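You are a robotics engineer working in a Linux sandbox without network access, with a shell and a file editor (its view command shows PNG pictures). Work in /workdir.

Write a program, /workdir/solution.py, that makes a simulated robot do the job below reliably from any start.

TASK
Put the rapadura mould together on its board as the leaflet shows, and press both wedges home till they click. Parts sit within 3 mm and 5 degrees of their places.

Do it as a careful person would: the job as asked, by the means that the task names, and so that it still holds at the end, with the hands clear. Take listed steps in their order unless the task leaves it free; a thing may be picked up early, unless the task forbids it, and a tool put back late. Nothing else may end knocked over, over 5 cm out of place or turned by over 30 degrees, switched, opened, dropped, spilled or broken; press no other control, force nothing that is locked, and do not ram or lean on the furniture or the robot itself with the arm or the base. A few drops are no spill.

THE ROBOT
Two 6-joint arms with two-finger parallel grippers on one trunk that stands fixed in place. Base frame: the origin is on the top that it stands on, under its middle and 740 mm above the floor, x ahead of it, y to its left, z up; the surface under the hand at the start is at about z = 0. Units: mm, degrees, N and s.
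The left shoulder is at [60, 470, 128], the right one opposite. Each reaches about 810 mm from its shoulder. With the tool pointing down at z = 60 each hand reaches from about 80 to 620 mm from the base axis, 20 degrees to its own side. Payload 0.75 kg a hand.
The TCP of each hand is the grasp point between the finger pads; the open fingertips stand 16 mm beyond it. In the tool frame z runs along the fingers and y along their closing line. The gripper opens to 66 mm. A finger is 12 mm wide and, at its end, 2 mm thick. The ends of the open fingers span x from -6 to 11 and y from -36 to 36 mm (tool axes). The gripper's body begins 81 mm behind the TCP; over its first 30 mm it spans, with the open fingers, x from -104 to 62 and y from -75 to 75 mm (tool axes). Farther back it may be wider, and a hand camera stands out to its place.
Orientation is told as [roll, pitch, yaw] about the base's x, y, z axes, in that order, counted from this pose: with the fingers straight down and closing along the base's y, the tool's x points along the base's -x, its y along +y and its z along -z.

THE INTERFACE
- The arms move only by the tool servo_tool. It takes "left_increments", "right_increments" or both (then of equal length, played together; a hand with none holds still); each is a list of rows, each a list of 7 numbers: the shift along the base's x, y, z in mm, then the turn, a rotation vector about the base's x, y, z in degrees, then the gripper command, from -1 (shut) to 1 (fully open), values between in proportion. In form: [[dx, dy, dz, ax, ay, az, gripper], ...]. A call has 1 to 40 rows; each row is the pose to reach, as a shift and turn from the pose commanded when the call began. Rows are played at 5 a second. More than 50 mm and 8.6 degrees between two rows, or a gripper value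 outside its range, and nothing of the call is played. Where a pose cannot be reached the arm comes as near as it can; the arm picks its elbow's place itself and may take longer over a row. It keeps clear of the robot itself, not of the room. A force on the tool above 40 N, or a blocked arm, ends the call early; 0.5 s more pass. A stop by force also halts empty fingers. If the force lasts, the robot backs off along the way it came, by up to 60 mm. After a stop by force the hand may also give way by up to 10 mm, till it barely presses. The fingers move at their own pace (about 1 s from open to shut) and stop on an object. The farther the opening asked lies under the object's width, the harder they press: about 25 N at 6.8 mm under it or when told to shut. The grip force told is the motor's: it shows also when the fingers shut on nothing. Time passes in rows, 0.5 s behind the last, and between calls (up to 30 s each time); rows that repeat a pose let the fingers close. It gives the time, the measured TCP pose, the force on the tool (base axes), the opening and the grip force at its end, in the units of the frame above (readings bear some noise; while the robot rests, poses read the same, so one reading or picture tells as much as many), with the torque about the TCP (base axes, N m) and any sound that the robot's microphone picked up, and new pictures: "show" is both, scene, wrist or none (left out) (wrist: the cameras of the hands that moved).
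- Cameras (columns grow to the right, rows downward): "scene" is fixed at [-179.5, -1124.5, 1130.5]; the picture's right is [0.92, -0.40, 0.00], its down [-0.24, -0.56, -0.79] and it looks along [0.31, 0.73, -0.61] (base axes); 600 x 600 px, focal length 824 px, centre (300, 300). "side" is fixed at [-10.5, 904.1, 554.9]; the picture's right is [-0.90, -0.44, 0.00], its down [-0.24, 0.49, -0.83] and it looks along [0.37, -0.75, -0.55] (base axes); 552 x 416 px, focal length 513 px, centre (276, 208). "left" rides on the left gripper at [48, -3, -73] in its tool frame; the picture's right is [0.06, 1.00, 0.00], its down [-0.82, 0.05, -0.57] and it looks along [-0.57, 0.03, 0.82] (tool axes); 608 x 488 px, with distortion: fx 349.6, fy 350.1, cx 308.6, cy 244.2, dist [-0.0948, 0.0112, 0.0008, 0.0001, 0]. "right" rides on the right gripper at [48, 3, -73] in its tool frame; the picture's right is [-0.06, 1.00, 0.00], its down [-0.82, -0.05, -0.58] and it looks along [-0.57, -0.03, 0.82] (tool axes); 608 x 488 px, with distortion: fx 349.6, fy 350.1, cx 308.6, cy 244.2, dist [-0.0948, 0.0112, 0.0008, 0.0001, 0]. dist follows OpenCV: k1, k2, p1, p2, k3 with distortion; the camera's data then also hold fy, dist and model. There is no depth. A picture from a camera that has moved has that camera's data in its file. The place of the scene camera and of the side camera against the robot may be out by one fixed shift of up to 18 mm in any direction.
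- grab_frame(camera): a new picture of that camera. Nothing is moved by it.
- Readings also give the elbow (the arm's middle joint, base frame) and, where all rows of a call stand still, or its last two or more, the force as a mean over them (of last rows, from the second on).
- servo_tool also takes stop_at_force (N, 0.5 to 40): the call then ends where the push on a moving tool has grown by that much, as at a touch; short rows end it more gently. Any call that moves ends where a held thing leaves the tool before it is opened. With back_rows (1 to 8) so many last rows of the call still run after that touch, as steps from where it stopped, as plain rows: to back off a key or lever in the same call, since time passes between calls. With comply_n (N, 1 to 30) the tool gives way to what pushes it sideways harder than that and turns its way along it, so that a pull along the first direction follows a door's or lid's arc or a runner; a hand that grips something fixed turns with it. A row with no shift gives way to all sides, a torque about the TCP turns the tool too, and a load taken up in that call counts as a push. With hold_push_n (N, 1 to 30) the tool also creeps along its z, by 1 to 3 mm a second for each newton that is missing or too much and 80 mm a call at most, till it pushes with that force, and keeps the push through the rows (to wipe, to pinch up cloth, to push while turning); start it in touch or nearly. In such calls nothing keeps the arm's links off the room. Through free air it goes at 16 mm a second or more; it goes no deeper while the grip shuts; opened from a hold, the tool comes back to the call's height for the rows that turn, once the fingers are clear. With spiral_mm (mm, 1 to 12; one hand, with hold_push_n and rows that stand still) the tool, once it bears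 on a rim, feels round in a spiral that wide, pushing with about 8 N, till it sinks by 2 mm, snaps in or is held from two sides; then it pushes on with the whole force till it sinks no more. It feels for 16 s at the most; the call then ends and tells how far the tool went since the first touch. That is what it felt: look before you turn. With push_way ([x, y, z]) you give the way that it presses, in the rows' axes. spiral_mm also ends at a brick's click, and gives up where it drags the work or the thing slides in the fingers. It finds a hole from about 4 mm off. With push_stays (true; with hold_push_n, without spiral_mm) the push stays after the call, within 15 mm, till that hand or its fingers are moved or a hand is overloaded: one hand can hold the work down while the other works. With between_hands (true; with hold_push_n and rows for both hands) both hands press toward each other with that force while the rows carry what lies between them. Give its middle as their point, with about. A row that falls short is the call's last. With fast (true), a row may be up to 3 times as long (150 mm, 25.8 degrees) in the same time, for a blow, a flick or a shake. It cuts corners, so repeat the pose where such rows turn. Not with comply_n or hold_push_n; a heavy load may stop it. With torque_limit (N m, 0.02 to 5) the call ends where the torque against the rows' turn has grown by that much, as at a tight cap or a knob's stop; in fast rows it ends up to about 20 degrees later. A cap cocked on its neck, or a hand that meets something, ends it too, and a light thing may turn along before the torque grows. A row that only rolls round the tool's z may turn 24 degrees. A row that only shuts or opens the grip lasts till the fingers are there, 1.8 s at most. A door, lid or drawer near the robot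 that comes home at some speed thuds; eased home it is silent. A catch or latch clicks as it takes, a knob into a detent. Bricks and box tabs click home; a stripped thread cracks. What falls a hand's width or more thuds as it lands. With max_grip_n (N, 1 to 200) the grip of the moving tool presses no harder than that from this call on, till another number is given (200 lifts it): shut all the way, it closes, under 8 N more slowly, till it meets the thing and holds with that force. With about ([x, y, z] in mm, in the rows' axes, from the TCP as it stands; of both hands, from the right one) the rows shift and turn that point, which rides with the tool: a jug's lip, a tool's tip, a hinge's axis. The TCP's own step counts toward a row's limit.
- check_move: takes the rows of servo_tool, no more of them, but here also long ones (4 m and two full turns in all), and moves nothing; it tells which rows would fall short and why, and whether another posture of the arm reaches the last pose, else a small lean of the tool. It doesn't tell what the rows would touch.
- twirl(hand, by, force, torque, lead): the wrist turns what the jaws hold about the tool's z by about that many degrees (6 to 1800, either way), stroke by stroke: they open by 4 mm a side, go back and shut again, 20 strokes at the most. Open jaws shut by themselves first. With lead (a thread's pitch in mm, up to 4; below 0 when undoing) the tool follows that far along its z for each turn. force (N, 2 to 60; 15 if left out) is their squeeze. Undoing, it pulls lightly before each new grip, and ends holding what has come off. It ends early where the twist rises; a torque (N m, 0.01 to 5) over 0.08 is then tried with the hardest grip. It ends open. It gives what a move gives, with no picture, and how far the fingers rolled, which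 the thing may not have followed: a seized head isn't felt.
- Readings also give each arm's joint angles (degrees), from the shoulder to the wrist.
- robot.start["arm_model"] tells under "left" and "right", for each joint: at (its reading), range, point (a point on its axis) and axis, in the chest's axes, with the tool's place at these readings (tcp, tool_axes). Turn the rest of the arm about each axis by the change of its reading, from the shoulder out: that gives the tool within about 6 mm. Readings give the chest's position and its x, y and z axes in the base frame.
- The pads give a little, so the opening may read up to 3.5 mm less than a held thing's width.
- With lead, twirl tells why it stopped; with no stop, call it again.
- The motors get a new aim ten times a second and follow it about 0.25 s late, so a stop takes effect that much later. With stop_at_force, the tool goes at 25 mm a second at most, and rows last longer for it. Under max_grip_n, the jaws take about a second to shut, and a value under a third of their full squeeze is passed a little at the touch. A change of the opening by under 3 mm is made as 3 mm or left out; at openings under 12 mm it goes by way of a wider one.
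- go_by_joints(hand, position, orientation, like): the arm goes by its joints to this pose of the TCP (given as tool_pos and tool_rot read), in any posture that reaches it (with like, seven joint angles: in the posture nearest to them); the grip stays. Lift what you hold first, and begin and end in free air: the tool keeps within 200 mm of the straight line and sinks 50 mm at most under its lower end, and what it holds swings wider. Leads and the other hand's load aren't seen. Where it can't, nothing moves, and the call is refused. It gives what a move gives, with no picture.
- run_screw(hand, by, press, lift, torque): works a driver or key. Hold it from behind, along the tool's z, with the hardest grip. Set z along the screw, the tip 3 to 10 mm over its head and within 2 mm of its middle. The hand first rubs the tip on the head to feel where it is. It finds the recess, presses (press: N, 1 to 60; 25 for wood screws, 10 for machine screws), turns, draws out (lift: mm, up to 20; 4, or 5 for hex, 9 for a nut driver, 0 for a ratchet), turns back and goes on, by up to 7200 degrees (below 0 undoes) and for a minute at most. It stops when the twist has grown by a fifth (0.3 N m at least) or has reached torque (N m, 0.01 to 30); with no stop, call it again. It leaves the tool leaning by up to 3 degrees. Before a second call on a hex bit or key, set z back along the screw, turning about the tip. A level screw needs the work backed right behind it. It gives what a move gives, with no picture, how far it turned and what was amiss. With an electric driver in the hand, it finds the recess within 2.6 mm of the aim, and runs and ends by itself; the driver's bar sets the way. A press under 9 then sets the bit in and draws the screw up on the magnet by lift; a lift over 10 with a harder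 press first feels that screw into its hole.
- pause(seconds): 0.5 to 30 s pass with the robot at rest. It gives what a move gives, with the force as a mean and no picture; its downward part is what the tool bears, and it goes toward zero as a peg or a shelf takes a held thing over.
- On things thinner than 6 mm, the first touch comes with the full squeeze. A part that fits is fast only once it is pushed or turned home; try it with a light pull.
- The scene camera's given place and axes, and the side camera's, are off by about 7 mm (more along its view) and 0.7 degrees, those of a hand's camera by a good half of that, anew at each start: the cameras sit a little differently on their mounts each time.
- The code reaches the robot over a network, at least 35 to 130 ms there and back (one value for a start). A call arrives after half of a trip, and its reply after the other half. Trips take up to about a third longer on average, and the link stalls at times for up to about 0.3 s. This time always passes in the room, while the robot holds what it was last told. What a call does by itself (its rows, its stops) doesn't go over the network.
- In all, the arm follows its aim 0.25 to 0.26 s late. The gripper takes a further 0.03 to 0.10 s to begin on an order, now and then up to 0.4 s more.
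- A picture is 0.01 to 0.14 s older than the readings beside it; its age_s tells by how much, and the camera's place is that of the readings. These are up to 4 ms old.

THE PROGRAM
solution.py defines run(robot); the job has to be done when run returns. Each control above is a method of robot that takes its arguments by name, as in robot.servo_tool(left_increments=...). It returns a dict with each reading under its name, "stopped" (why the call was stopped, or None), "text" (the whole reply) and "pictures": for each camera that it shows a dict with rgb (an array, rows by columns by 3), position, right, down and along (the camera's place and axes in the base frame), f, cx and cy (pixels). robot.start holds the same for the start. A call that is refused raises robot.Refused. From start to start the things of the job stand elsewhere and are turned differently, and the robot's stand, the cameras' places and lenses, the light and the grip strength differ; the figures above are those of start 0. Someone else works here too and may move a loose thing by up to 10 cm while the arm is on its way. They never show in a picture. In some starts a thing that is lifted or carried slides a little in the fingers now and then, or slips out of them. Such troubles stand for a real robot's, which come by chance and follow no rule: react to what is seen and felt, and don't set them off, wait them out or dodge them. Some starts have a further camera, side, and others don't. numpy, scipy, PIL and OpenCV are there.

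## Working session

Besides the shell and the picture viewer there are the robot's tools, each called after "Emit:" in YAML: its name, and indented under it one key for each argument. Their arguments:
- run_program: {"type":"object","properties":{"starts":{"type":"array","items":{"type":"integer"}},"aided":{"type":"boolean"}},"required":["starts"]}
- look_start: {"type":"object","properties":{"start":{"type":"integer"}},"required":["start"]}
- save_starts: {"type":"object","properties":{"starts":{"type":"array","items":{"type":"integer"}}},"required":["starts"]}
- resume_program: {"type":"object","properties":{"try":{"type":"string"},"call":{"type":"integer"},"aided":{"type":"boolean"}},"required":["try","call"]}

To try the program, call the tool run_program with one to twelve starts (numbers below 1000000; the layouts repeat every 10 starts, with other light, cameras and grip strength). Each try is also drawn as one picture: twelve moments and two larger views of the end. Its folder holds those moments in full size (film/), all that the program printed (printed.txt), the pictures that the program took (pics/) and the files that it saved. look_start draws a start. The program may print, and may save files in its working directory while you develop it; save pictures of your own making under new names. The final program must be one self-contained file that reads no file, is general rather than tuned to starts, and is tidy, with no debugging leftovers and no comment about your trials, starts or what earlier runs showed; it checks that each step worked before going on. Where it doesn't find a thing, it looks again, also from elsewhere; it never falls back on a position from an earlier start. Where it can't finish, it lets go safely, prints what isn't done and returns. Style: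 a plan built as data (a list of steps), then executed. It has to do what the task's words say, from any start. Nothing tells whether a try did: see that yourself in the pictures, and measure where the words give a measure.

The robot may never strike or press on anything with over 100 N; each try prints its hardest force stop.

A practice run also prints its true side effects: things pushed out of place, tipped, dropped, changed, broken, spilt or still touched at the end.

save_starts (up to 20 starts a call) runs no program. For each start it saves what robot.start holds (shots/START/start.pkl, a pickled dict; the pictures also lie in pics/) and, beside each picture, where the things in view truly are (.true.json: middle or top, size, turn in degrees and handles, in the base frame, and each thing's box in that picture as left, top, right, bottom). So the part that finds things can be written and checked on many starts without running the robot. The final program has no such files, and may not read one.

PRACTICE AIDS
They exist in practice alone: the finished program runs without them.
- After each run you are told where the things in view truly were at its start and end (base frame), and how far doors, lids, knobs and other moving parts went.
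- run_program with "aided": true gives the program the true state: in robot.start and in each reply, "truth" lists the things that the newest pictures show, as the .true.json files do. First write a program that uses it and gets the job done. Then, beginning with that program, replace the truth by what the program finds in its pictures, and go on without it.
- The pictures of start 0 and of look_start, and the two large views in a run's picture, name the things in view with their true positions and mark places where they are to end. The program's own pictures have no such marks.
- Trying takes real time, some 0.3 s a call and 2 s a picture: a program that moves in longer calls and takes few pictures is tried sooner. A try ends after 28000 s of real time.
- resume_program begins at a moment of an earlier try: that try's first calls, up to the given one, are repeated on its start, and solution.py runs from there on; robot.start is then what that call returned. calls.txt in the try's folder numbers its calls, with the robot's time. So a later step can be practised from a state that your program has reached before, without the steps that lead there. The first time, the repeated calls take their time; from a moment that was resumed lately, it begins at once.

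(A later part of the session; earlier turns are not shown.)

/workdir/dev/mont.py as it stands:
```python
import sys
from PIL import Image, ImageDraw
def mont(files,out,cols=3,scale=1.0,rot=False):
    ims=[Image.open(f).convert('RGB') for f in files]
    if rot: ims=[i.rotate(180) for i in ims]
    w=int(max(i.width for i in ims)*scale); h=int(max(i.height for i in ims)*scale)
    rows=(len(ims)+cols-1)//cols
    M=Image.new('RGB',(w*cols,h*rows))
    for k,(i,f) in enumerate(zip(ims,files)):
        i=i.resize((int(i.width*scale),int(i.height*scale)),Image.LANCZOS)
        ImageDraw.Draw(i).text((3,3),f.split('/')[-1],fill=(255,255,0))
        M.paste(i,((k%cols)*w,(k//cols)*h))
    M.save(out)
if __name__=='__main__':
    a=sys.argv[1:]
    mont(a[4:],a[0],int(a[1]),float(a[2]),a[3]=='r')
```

Emit:
run_program:
  starts: [0]
  aided: true

```text
start 0: the program ran to its end; ended at 82 s after 42 calls; force stops 1, the hardest at 57 N; side effects: none; picture: runs/003_start0/film.png
truly, at the start (base frame, mm): long slat middle [391.0, 372.0, 21.0], turned -13.0 degrees; long slat middle [352.0, 455.0, 21.0], turned -6.0 degrees; long slat middle [444.0, 538.0, 21.0], turned 13.0 degrees; cross slat middle [191.0, -52.0, 18.0], turned -72.0 degrees; cross slat middle [281.0, -154.0, 18.0], turned -94.0 degrees; cross slat middle [357.0, -166.0, 18.0], turned -92.0 degrees; cross slat middle [409.0, -197.0, 18.0], turned -102.0 degrees; wedge middle [493.0, -91.0, 37.0], turned -86.0 degrees; wedge middle [497.0, -145.0, 37.0], turned -86.0 degrees; wedge holder middle [495.0, -112.0, 11.0], turned -86.0 degrees; leaflet middle [687.0, 148.0, 133.0], turned -86.0 degrees
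truly, at the end (base frame, mm): long slat middle [397.0, 399.0, 6.0], turned -12.0 degrees; long slat middle [354.0, 475.0, 6.0], turned -6.0 degrees; long slat middle [449.0, 537.0, 21.0], turned 11.0 degrees; cross slat middle [191.0, -52.0, 18.0], turned -72.0 degrees; cross slat middle [281.0, -154.0, 18.0], turned -94.0 degrees; cross slat middle [357.0, -166.0, 18.0], turned -92.0 degrees; cross slat middle [409.0, -197.0, 18.0], turned -102.0 degrees; wedge middle [493.0, -91.0, 37.0], turned -86.0 degrees; wedge middle [497.0, -145.0, 37.0], turned -86.0 degrees; wedge holder middle [495.0, -112.0, 11.0], turned -86.0 degrees; rapadura block middle [708.0, -385.0, 51.0], turned -82.0 degrees; rapadura block middle [710.0, -350.0, 17.0], turned -86.0 degrees; rapadura block middle [705.0, -420.0, 17.0], turned -93.0 degrees
0.1] F [-5.3, 8.7, -1.4] op 65.9 None t 41.6
left cmd [380  25  80] [0, 0, 0] -> [377.0, 28.5, 77.9] [0.3, -0.3, 0.1] F [-7.3, 9.8, -1.8] op 65.9 None t 42.9
left cmd [330 260  80] [0, 0, 0] -> [326.7, 261.1, 77.3] [0.7, 0.5, 0.1] F [5.6, -4.9, -0.1] op 65.9 None t 45.1
left cmd [380 260  80] [0, 0, 0] -> [373.7, 261.8, 80.9] [0.0, -0.4, 0.0] F [-6.3, 3.9, -1.1] op 65.9 None t 46.3
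left cmd [380 260 150] [0, 0, 0] -> [376.3, 260.3, 139.4] [1.0, 1.1, 0.1] F [0.2, 0.1, -4.3] op 65.9 None t 47.5
left cmd [440 570  80] [0, 0, -80] -> [432.1, 566.6, 81.7] [-1.7, -1.1, -79.7] F [-5.4, -1.5, -0.3] op 65.9 None t 50.7
left cmd [380 560  80] [0, 0, -80] -> [378.7, 558.7, 76.7] [-2.3, -1.1, -79.7] F [7.0, 1.4, 0.2] op 65.9 None t 52.0
left cmd [444 538 150] [0, 0, 13] -> [440.7, 538.0, 149.9] [-0.6, -0.1, 12.9] F [-7.4, -1.2, -3.5] op 33.0 None t 56.1
left cmd [444 538  70] [0, 0, 13] -> [444.9, 538.6, 74.4] [-0.5, -0.7, 13.0] F [1.6, 0.6, 2.7] op 33.0 None t 57.3
left cmd [444 538  32] [0, 0, 13] -> [443.4, 538.3, 36.4] [-0.5, -0.7, 13.1] F [0.9, -0.6, 2.6] op 33.0 None t 58.2
left cmd [444 538  32] [0, 0, 13] -> [442.9, 538.6, 35.6] [-0.5, -0.6, 13.3] F [-0.3, 0.5, 4.2] op 11.5 None t 60.5
left cmd [444 538 120] [0, 0, 13] -> [438.8, 537.4, 108.1] [-0.4, 2.0, 13.2] F [-0.4, -0.1, -5.3] op 11.5 None t 61.9
left cmd [380 300 120] [0, 0, -45] -> [375.7, 302.5, 117.5] [-0.7, 0.3, -44.7] F [-3.4, 3.3, -3.0] op 11.2 None t 64.5
left cmd [380 150 110] [0, 0, -90] -> [378.4, 151.5, 107.3] [-1.3, -0.2, -89.9] F [-5.7, 6.5, -3.1] op 11.2 None t 66.7
left cmd [380 150  90] [0, 0, -90] -> [380.3, 149.1, 97.8] [-0.8, -0.7, -89.9] F [1.1, -0.5, 15.8] op 11.2 None t 67.7
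left cmd [440 150  90] [0, 0, -90] -> [437.0, 150.1, 84.4] [-1.4, -0.2, -89.7] F [-7.2, 5.7, -2.5] op 11.2 None t 69.0
left cmd [380 300 120] [0, 0, -45] -> [379.1, 299.3, 111.9] [-0.9, 1.1, -45.7] F [7.1, -4.0, -0.9] op 11.2 None t 71.2
left cmd [444 538 120] [0, 0, 13] -> [440.1, 534.0, 121.4] [-0.5, 0.1, 12.6] F [-6.9, -1.3, -2.7] op 11.2 None t 73.8
left cmd [444 538  32] [0, 0, 13] -> [446.1, 536.1, 46.2] [-0.5, -1.0, 12.8] F [-2.1, -1.7, 20.4] op 11.5 None t 75.1
left cmd [444 538  32] [0, 0, 13] -> [446.5, 536.2, 46.6] [-0.5, -1.1, 12.8] F [-0.4, -0.3, 0.3] op 33.3 None t 78.4
left cmd [444 538 150] [0, 0, 13] -> [441.8, 538.3, 137.3] [-0.3, 1.6, 12.9] F [-1.0, 0.5, -4.8] op 33.3 None t 79.8
left cmd [444 538 150] [0, 0, 13] -> [442.4, 538.5, 139.0] [-0.3, 1.5, 12.8] F [0.2, 0.2, -4.3] op 0.0 None t 82.0
```

```bash
cd /workdir; head -22 runs/003_start0/printed.txt; ls runs/003_start0/pics/*.png | xargs -n1 basename | tr '\n' ' '; P=runs/003_start0/pics; python3 dev/mont.py v/m.png 3 1 r $(ls $P/*_right.png | sed -n '3,14p')
```

```text
right cmd [ 340 -250  250] [0, 0, 0] -> [337.8, -248.6, 250.4] [-0.6, 0.7, -0.2] F [5.6, 4.6, 2.5] op 65.9 None t 1.8
right cmd [ 400 -118  130] [0, 0, 0] -> [394.3, -123.5, 133.8] [0.1, -0.1, -0.1] F [-4.2, -4.5, -0.2] op 65.9 None t 3.6
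right cmd [ 420 -118  100] [0, 0, 0] -> [411.0, -122.6, 105.0] [0.1, -0.1, -0.2] F [-6.2, -5.5, 0.0] op 65.9 None t 4.6
right cmd [ 440 -118  100] [0, -15, 0] -> [435.9, -121.8, 88.5] [-0.8, -13.7, 0.5] F [6.4, 5.6, -0.2] op 65.9 None t 6.0
right cmd [ 440 -118  100] [0, 20, 0] -> [436.6, -119.4, 103.7] [0.3, 19.6, 0.3] F [-11.0, -8.0, -2.4] op 65.9 None t 7.8
right cmd [ 495 -230  100] [0, 0, 90] -> [492.6, -231.4, 88.0] [3.5, 0.7, 90.0] F [9.3, 6.3, 0.6] op 65.9 None t 11.4
right cmd [ 300 -150   80] [0, 0, 0] -> [297.4, -153.0, 76.6] [-0.9, 0.7, 0.0] F [5.2, 6.4, -0.4] op 65.9 None t 14.8
right cmd [ 300 -150   70] [0, -20, 0] -> [300.1, -153.9, 67.5] [-0.8, -19.5, 0.5] F [3.0, 6.2, -1.8] op 65.9 None t 16.2
right cmd [380 -60 120] [0, 0, 90] -> [376.9, -63.3, 122.5] [1.4, 0.0, 90.1] F [-6.5, -8.2, -2.0] op 65.9 None t 19.9
right cmd [380 -10  75] [0, 0, 90] -> [379.1, -13.9, 75.8] [1.5, 0.1, 90.3] F [-6.8, -10.3, -2.2] op 65.9 None t 21.1
right cmd [340 -10  75] [0, 0, 60] -> [351.9, -23.7, 57.8] [0.4, 2.4, 59.2] F [11.5, 4.0, 0.3] op 64.6 None t 22.9
right cmd [300  20  75] [0, 0, 20] -> [342.9, -31.0, 61.3] [-3.6, 4.5, 41.4] F [4.7, 6.8, 0.4] op 64.0 stopped in row 5 (right hand): the force on the tool passed its limit at 57 N (the readings are from after the stop); the commanded pose is now the measured one t 24.5
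right cmd [ 300 -250  200] [0, 0, 0] -> [342.3, -293.1, 186.1] [-3.1, 4.5, 21.7] F [5.6, 4.6, -0.6] op 65.9 None t 26.9
left cmd [380 330 200] [0, 0, -90] -> [377.8, 329.6, 204.4] [-0.6, -0.8, -89.8] F [1.6, -0.8, 3.2] op 65.9 None t 30.3
left cmd [380 260  80] [0, 0, -90] -> [378.5, 262.4, 86.8] [-0.5, -0.7, -90.0] F [1.4, -1.0, 3.5] op 65.9 None t 31.9
left cmd [340 250  80] [0, 0, -90] -> [338.2, 253.0, 74.2] [-1.8, 0.4, -90.1] F [6.3, -4.2, -0.5] op 65.9 None t 33.1
left cmd [420 250  80] [0, 0, -90] -> [413.9, 252.3, 79.9] [-1.0, -0.4, -89.8] F [-7.3, 3.6, -0.2] op 65.9 None t 34.3
left cmd [380 160  65] [0, 0, -90] -> [378.0, 165.4, 67.8] [-0.9, -0.3, -90.0] F [-5.2, 5.5, -1.0] op 65.9 None t 35.7
left cmd [380  70  80] [0, 0, -90] -> [379.1, 74.9, 78.1] [-1.0, -0.2, -90.0] F [-7.4, 8.5, -1.8] op 65.9 None t 37.2
left cmd [350  50  80] [0, 0, -60] -> [348.3, 51.9, 75.7] [-0.9, 0.3, -60.1] F [1.4, -1.4, 1.5] op 65.9 None t 39.0
left cmd [330  25  80] [0, 0, 0] -> [328.0, 27.1, 77.7] [0.2, -0.3, -0.1] F [-5.3, 8.7, -1.4] op 65.9 None t 41.6
left cmd [380  25  80] [0, 0, 0] -> [377.0, 28.5, 77.9] [0.3, -0.3, 0.1] F [-7.3, 9.8, -1.8] op 65.9 None t 42.9
000_left.png 000_right.png 000_scene.png 000_side.png 001_right.png 002_right.png 003_right.png 004_right.png 006_right.png 007_right.png 009_right.png 010_right.png 011_right.png 013_right.png 014_right.png 015_right.png 016_right.png 018_left.png 019_left.png 021_left.png 022_left.png 023_left.png 024_left.png 026_left.png 027_left.png 028_left.png 030_left.png 031_left.png 032_left.png 033_left.png 035_left.png 036_left.png 038_left.png 039_left.png 040_left.png 041_left.png 043_left.png 044_left.png 044_scene.png 045_left.png 045_scene.png 046_left.png 046_scene.png 052_left.png 053_left.png 
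```

View /workdir/v/m.png

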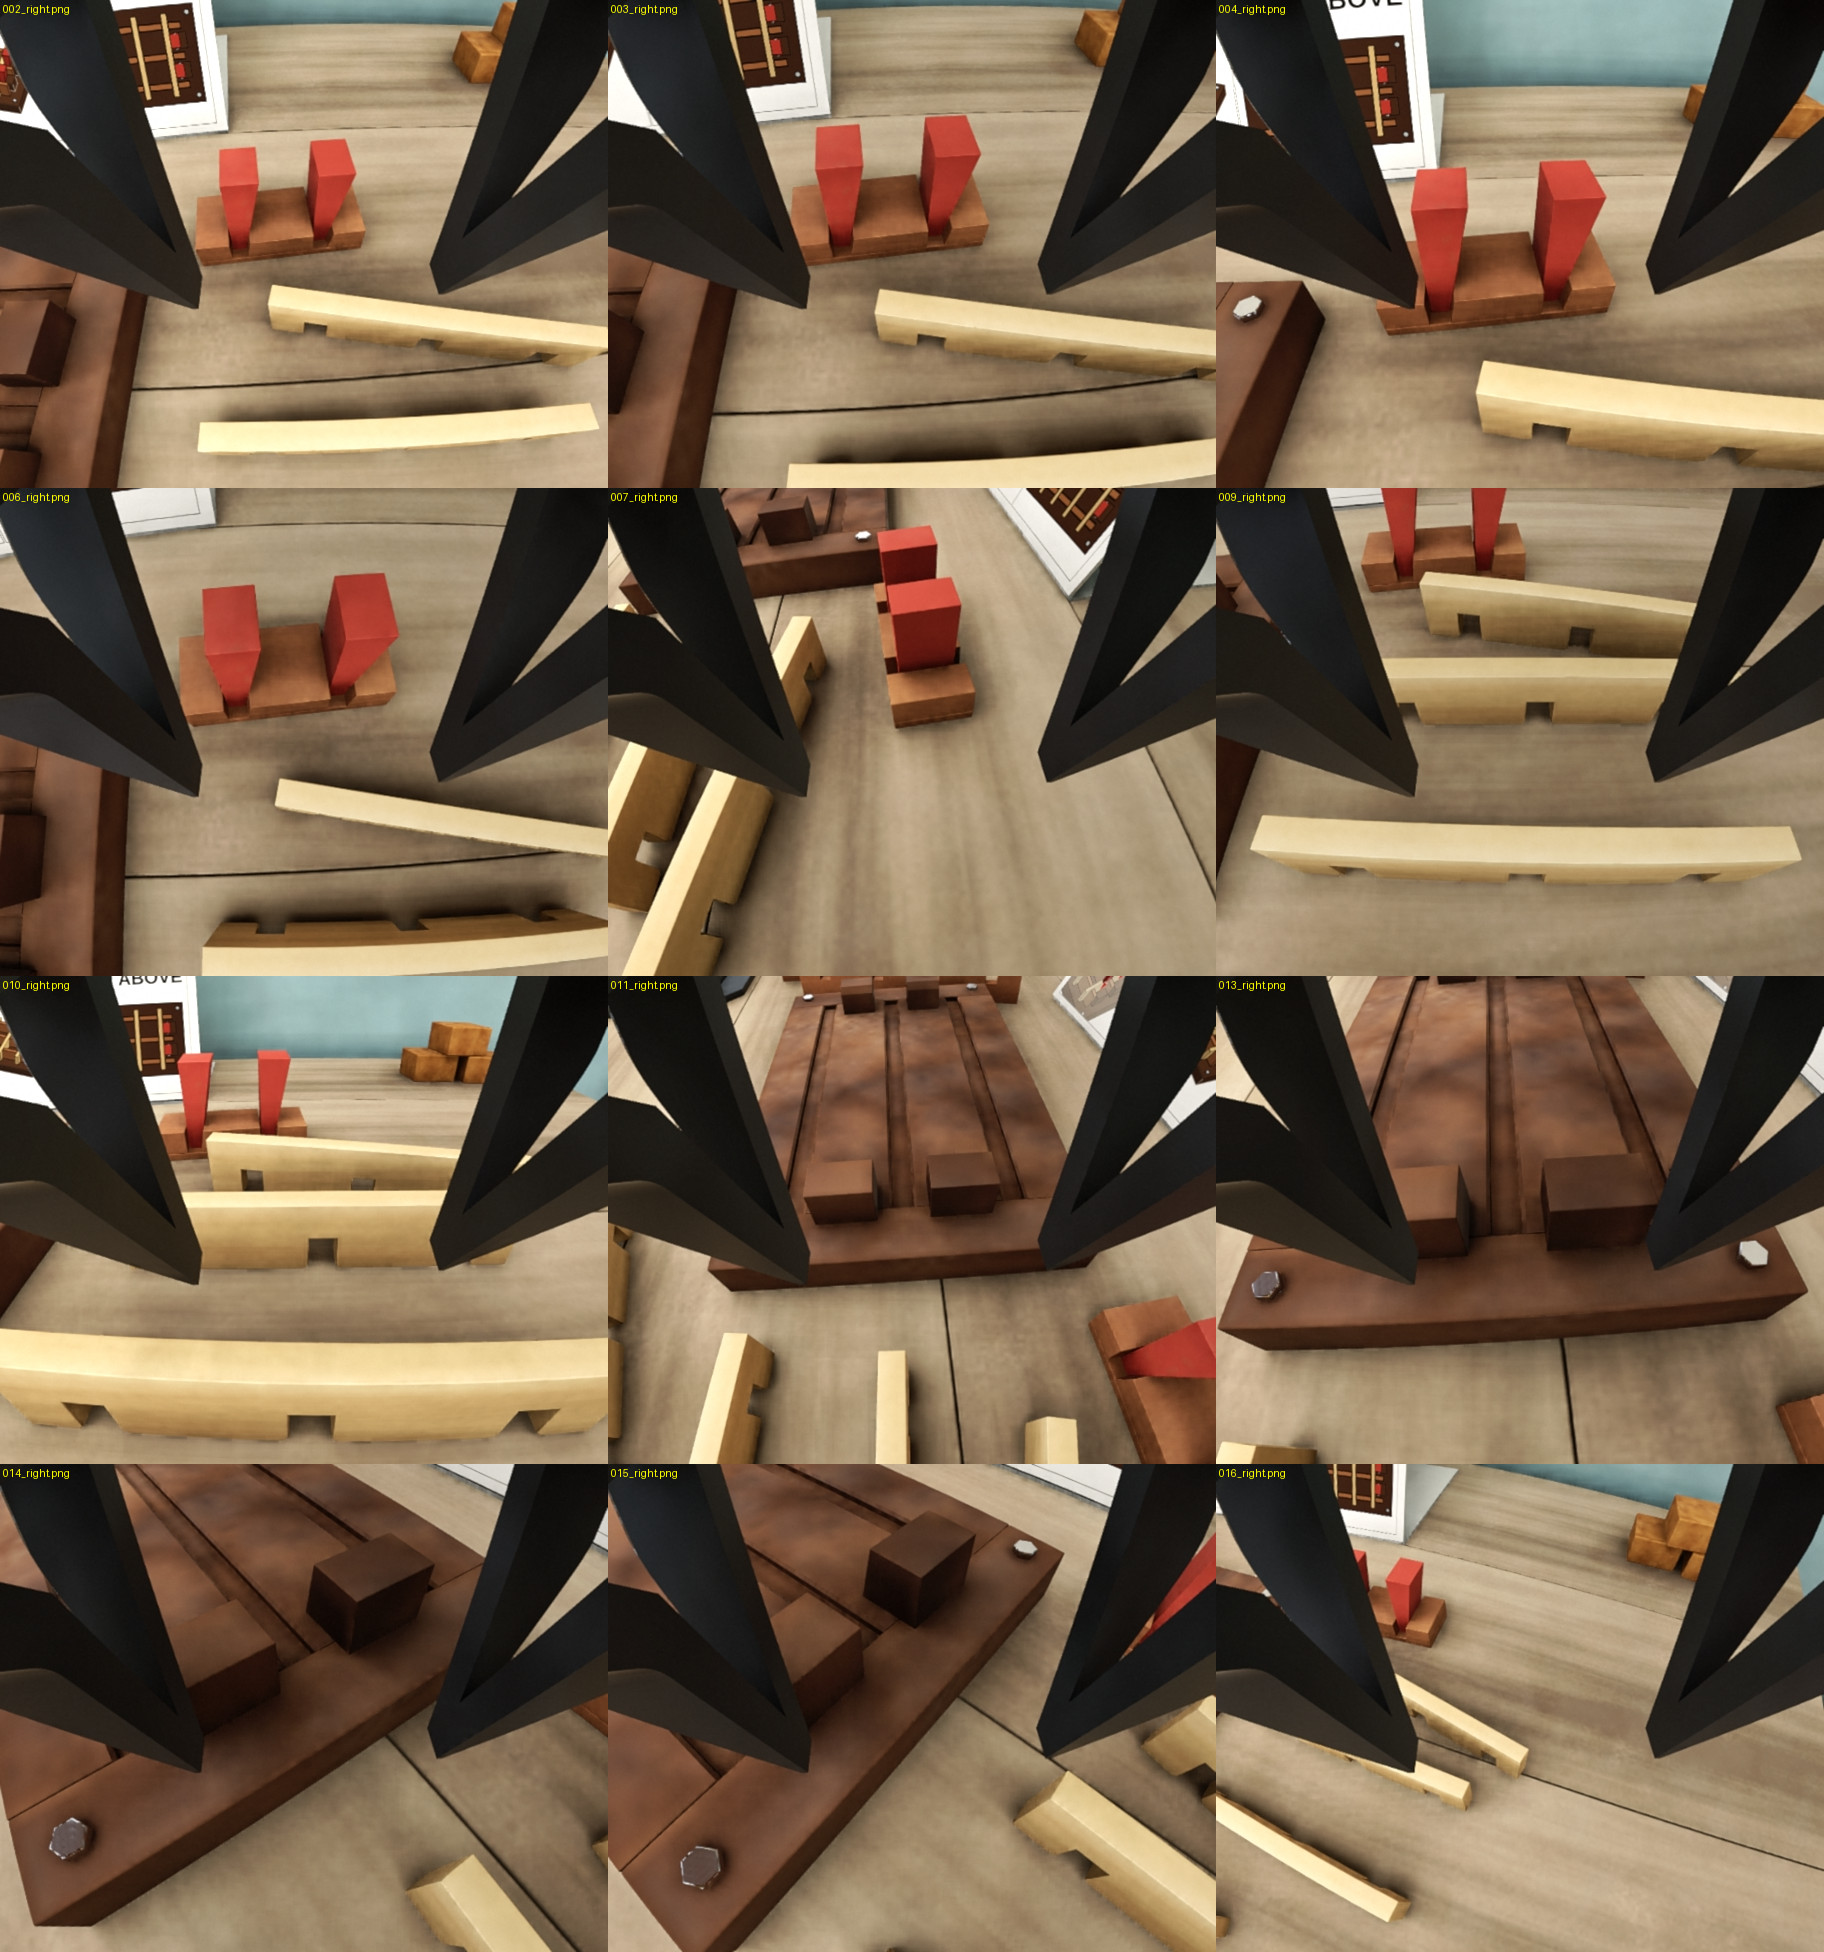

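```bash
cd /workdir; P=runs/003_start0/pics; python3 dev/mont.py v/m.png 3 1 r $P/019_left.png $P/024_left.png $P/027_left.png $P/030_left.png $P/033_left.png $P/035_left.png;  python3 dev/mont.py v/m2.png 3 1 r $P/038_left.png $P/039_left.png $P/040_left.png $P/041_left.png $P/043_left.png $P/044_left.png $P/045_left.png $P/046_left.png $P/046_scene.png
```

```text
(no output)
```

View /workdir/v/m.png

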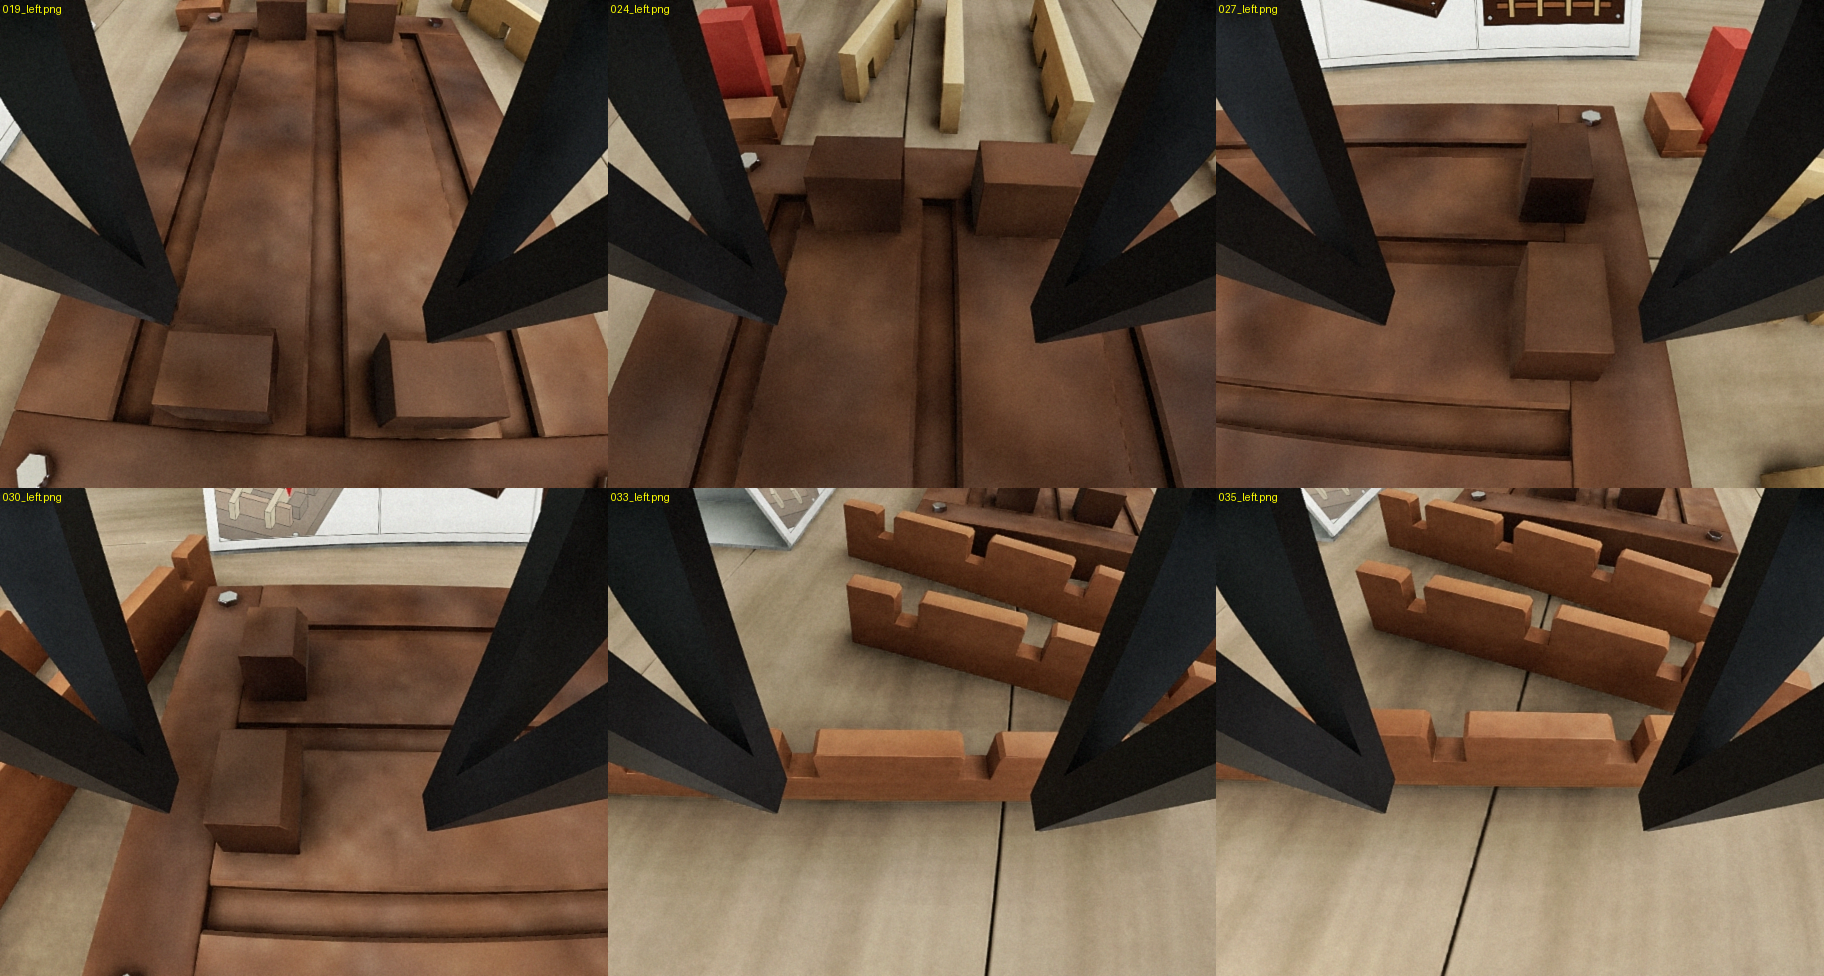

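View /workdir/v/m2.png

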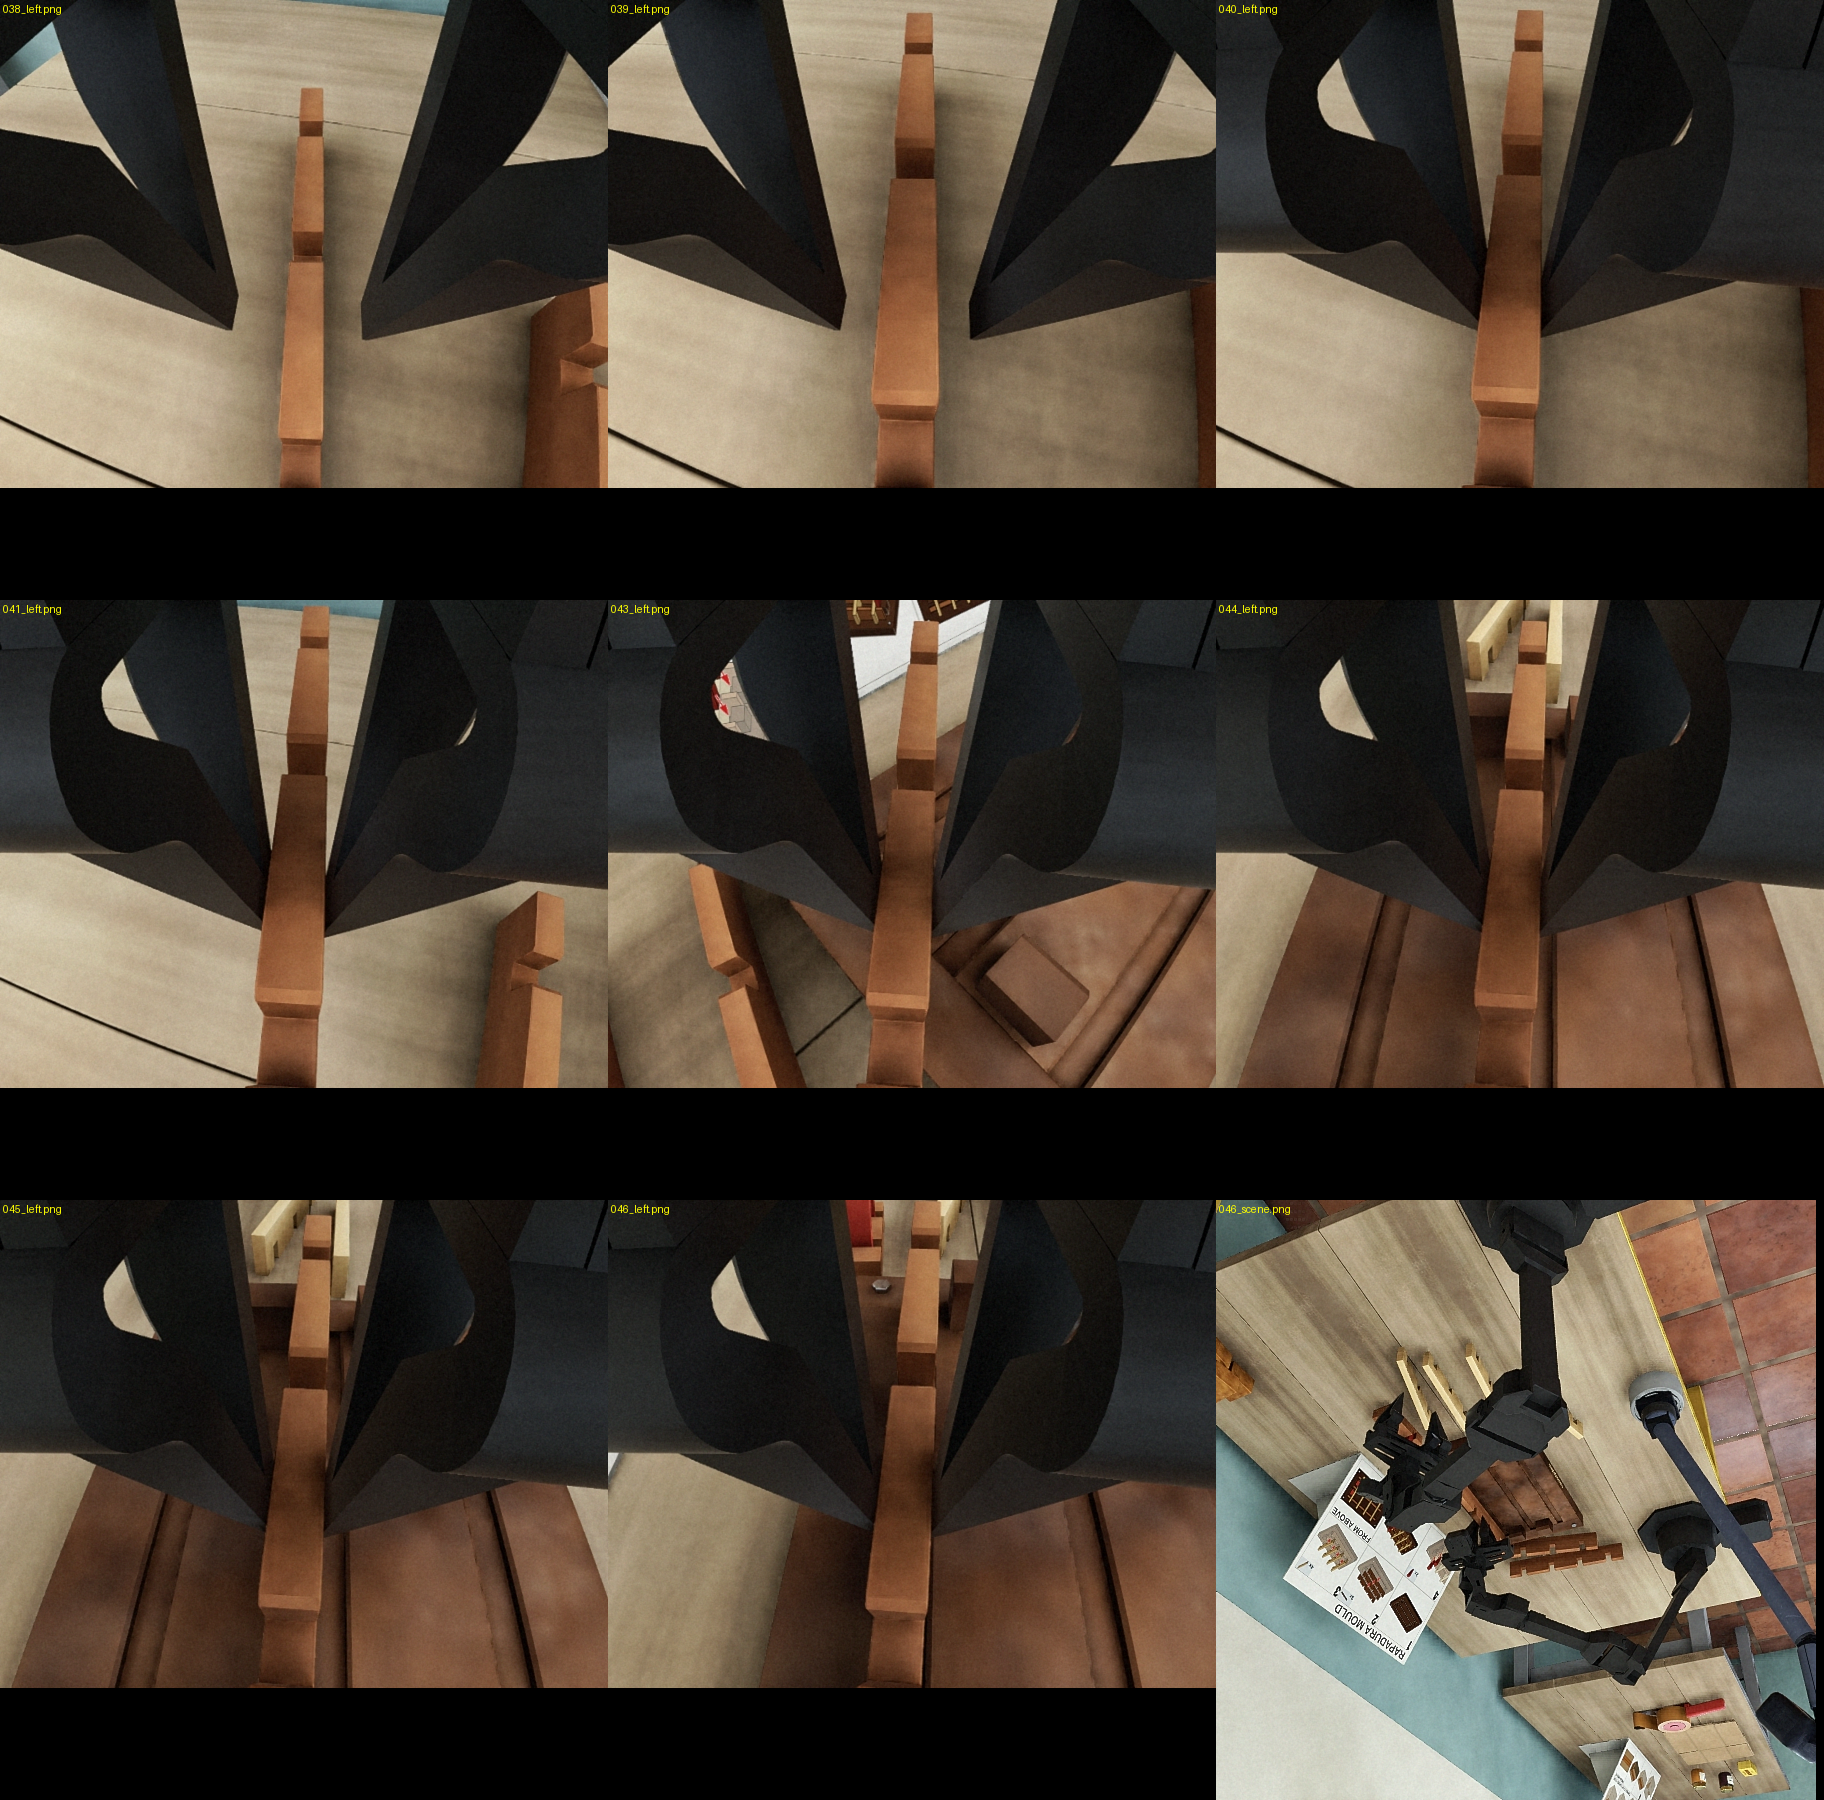

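```bash
cd /workdir; P=runs/003_start0/pics; cat > dev/crop.py <<'EOF'
from PIL import Image
import numpy as np
def crop(f,box,s,gam=1.0):
    a=Image.open(f).convert('RGB').rotate(180).crop(box)
    a=a.resize((a.width*s,a.height*s),Image.BICUBIC)
    return Image.fromarray((255*(np.asarray(a)/255.)**gam).astype('uint8'))
def tile(ims,out,cols=2):
    w=max(i.width for i in ims);h=max(i.height for i in ims)
    M=Image.new('RGB',(w*cols,h*((len(ims)+cols-1)//cols)))
    for k,i in enumerate(ims): M.paste(i,(k%cols*w,k//cols*h))
    M.save(out)
EOF
python3 -c "
import sys; sys.path.insert(0,'dev')
from crop import *
P='$P/'
tile([crop(P+'027_left.png',(250,280,450,480),3,.6),crop(P+'019_left.png',(250,288,450,488),3,.6),crop(P+'030_left.png',(170,220,370,420),3,.6),crop(P+'033_left.png',(220,40,420,240),3,.7),crop(P+'010_right.png',(220,288,420,488),3,1.3),crop(P+'004_right.png',(300,140,500,340),3,1)],'v/m.png',3)
"
python3 -c "
import pickle
for s in range(20):
    d=pickle.load(open(f'shots/{s}/start.pkl','rb'))
    p=d['pictures']['left'];q=d['pictures']['right']
    print(s,p['model'],p['f'],p['fy'],p['cx'],p['cy'],p['dist'],p['rgb'].shape,q['f'],d['left_tool_pos'],d['left_tool_rot'],d['right_tool_pos'],d['right_tool_rot'],d['chest position'],d['arm_model']['left']['point'][1])
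"
```

```text
0 radial 349.6 350.1 308.6 244.2 [-0.0948  0.0112  0.0008  0.0001  0.    ] (488, 608, 3) 349.6 [358.1, 317.9, 269.3] [0.4, 0.5, -0.1] [342.9, -88.7, 232.2] [-0.6, 0.5, 0.0] [-0.1, 0.1, 127.9] [60.0, 470.0, 0.0]
1 radial 349.6 350.1 308.6 244.2 [-0.0948  0.0112  0.0008  0.0001  0.    ] (488, 608, 3) 349.6 [343.3, 239.2, 233.9] [0.5, 0.3, 0.0] [350.2, -52.7, 231.1] [-0.6, 0.6, 0.1] [-0.0, 0.2, 128.1] [60.0, 470.0, 0.0]
2 radial 349.6 350.1 308.6 244.2 [-0.0948  0.0112  0.0008  0.0001  0.    ] (488, 608, 3) 349.6 [377.6, 271.8, 233.6] [0.5, 0.5, -0.1] [344.7, -81.6, 231.6] [-0.7, 0.5, 0.0] [0.1, -0.0, 127.9] [60.0, 470.0, 0.0]
3 radial 349.6 350.1 308.6 244.2 [-0.0948  0.0112  0.0008  0.0001  0.    ] (488, 608, 3) 349.6 [337.3, 248.2, 279.1] [0.5, 0.6, -0.1] [348.3, -64.8, 231.2] [-0.7, 0.6, 0.1] [0.1, -0.1, 128.1] [60.0, 470.0, 0.0]
4 radial 349.6 350.1 308.6 244.2 [-0.0948  0.0112  0.0008  0.0001  0.    ] (488, 608, 3) 349.6 [304.6, 337.7, 304.1] [0.3, 0.3, 0.0] [289.9, -0.9, 230.5] [-0.7, 0.3, 0.1] [-0.1, 0.1, 128.1] [60.0, 470.0, 0.0]
5 radial 349.6 350.1 308.6 244.2 [-0.0948  0.0112  0.0008  0.0001  0.    ] (488, 608, 3) 349.6 [314.9, 275.9, 282.8] [0.4, 0.4, -0.1] [352.2, -38.6, 231.9] [-0.6, 0.4, 0.1] [0.0, 0.0, 128.0] [60.0, 470.0, 0.0]
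6 radial 349.6 350.1 308.6 244.2 [-0.0948  0.0112  0.0008  0.0001  0.    ] (488, 608, 3) 349.6 [332.4, 254.7, 259.3] [0.4, 0.4, -0.1] [352.0, -43.8, 231.1] [-0.7, 0.4, 0.0] [0.0, 0.1, 128.0] [60.0, 470.0, 0.0]
7 radial 349.6 350.1 308.6 244.2 [-0.0948  0.0112  0.0008  0.0001  0.    ] (488, 608, 3) 349.6 [294.3, 297.7, 335.5] [0.3, 0.4, -0.1] [395.9, -470.5, 204.8] [0.0, 0.5, 0.1] [-0.1, 0.1, 127.9] [60.0, 470.0, 0.0]
8 radial 349.6 350.1 308.6 244.2 [-0.0948  0.0112  0.0008  0.0001  0.    ] (488, 608, 3) 349.6 [354.5, 222.9, 233.5] [0.4, 0.5, 0.0] [342.8, -87.6, 232.5] [-0.6, 0.4, 0.1] [0.2, -0.0, 127.8] [60.0, 470.0, 0.0]
9 radial 349.6 350.1 308.6 244.2 [-0.0948  0.0112  0.0008  0.0001  0.    ] (488, 608, 3) 349.6 [278.1, 219.3, 325.0] [0.4, 0.3, -0.1] [395.5, -470.6, 204.4] [0.0, 0.5, 0.0] [-0.0, 0.0, 128.0] [60.0, 470.0, 0.0]
10 radial 349.6 350.1 308.6 244.2 [-0.0948  0.0112  0.0008  0.0001  0.    ] (488, 608, 3) 349.6 [276.2, 222.4, 327.3] [0.5, 0.3, -0.1] [342.5, -90.1, 232.1] [-0.6, 0.4, 0.1] [-0.0, -0.1, 127.9] [60.0, 470.0, 0.0]
11 radial 349.6 350.1 308.6 244.2 [-0.0948  0.0112  0.0008  0.0001  0.    ] (488, 608, 3) 349.6 [425.7, 321.2, 233.5] [0.3, 0.6, -0.1] [285.1, -51.5, 258.8] [-0.6, 0.5, 0.2] [-0.1, -0.1, 128.0] [60.0, 470.0, 0.0]
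12 radial 349.6 350.1 308.6 244.2 [-0.0948  0.0112  0.0008  0.0001  0.    ] (488, 608, 3) 349.6 [352.9, 224.7, 233.2] [0.5, 0.6, -0.1] [352.5, -38.8, 230.9] [-0.7, 0.4, 0.1] [-0.1, -0.0, 128.0] [60.0, 470.0, 0.0]
13 radial 349.6 350.1 308.6 244.2 [-0.0948  0.0112  0.0008  0.0001  0.    ] (488, 608, 3) 349.6 [346.3, 235.4, 233.3] [0.5, 0.4, -0.1] [351.6, -43.3, 230.9] [-0.7, 0.6, 0.1] [-0.0, -0.0, 127.7] [60.0, 470.0, 0.0]
14 radial 349.6 350.1 308.6 244.2 [-0.0948  0.0112  0.0008  0.0001  0.    ] (488, 608, 3) 349.6 [377.1, 414.8, 301.1] [0.2, 0.5, 0.0] [289.3, -19.8, 231.2] [-0.8, 0.4, 0.1] [0.1, 0.0, 127.8] [60.0, 470.0, 0.0]
15 radial 349.6 350.1 308.6 244.2 [-0.0948  0.0112  0.0008  0.0001  0.    ] (488, 608, 3) 349.6 [288.7, 205.7, 287.1] [0.4, 0.4, 0.2] [348.6, -62.0, 231.8] [-0.6, 0.4, 0.1] [-0.0, -0.1, 128.1] [60.0, 470.0, 0.0]
16 radial 349.6 350.1 308.6 244.2 [-0.0948  0.0112  0.0008  0.0001  0.    ] (488, 608, 3) 349.6 [364.4, 347.2, 278.4] [0.3, 0.5, -0.1] [349.3, -62.0, 231.3] [-0.7, 0.5, 0.0] [0.1, 0.2, 128.0] [60.0, 470.0, 0.0]
17 radial 349.6 350.1 308.6 244.2 [-0.0948  0.0112  0.0008  0.0001  0.    ] (488, 608, 3) 349.6 [312.7, 278.3, 277.3] [0.3, 0.4, -0.1] [396.7, -470.7, 271.7] [0.0, 0.6, 0.1] [0.1, 0.0, 128.1] [60.0, 470.0, 0.0]
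18 radial 349.6 350.1 308.6 244.2 [-0.0948  0.0112  0.0008  0.0001  0.    ] (488, 608, 3) 349.6 [289.8, 203.9, 295.4] [0.3, 0.3, 0.0] [289.2, -18.9, 231.4] [-0.8, 0.4, 0.1] [0.0, -0.0, 127.9] [60.0, 470.0, 0.0]
19 radial 349.6 350.1 308.6 244.2 [-0.0948  0.0112  0.0008  0.0001  0.    ] (488, 608, 3) 349.6 [341.6, 241.5, 234.0] [0.4, 0.4, 0.0] [396.2, -470.5, 230.8] [0.0, 0.5, 0.0] [-0.2, -0.1, 128.0] [60.0, 470.0, 0.0]
```

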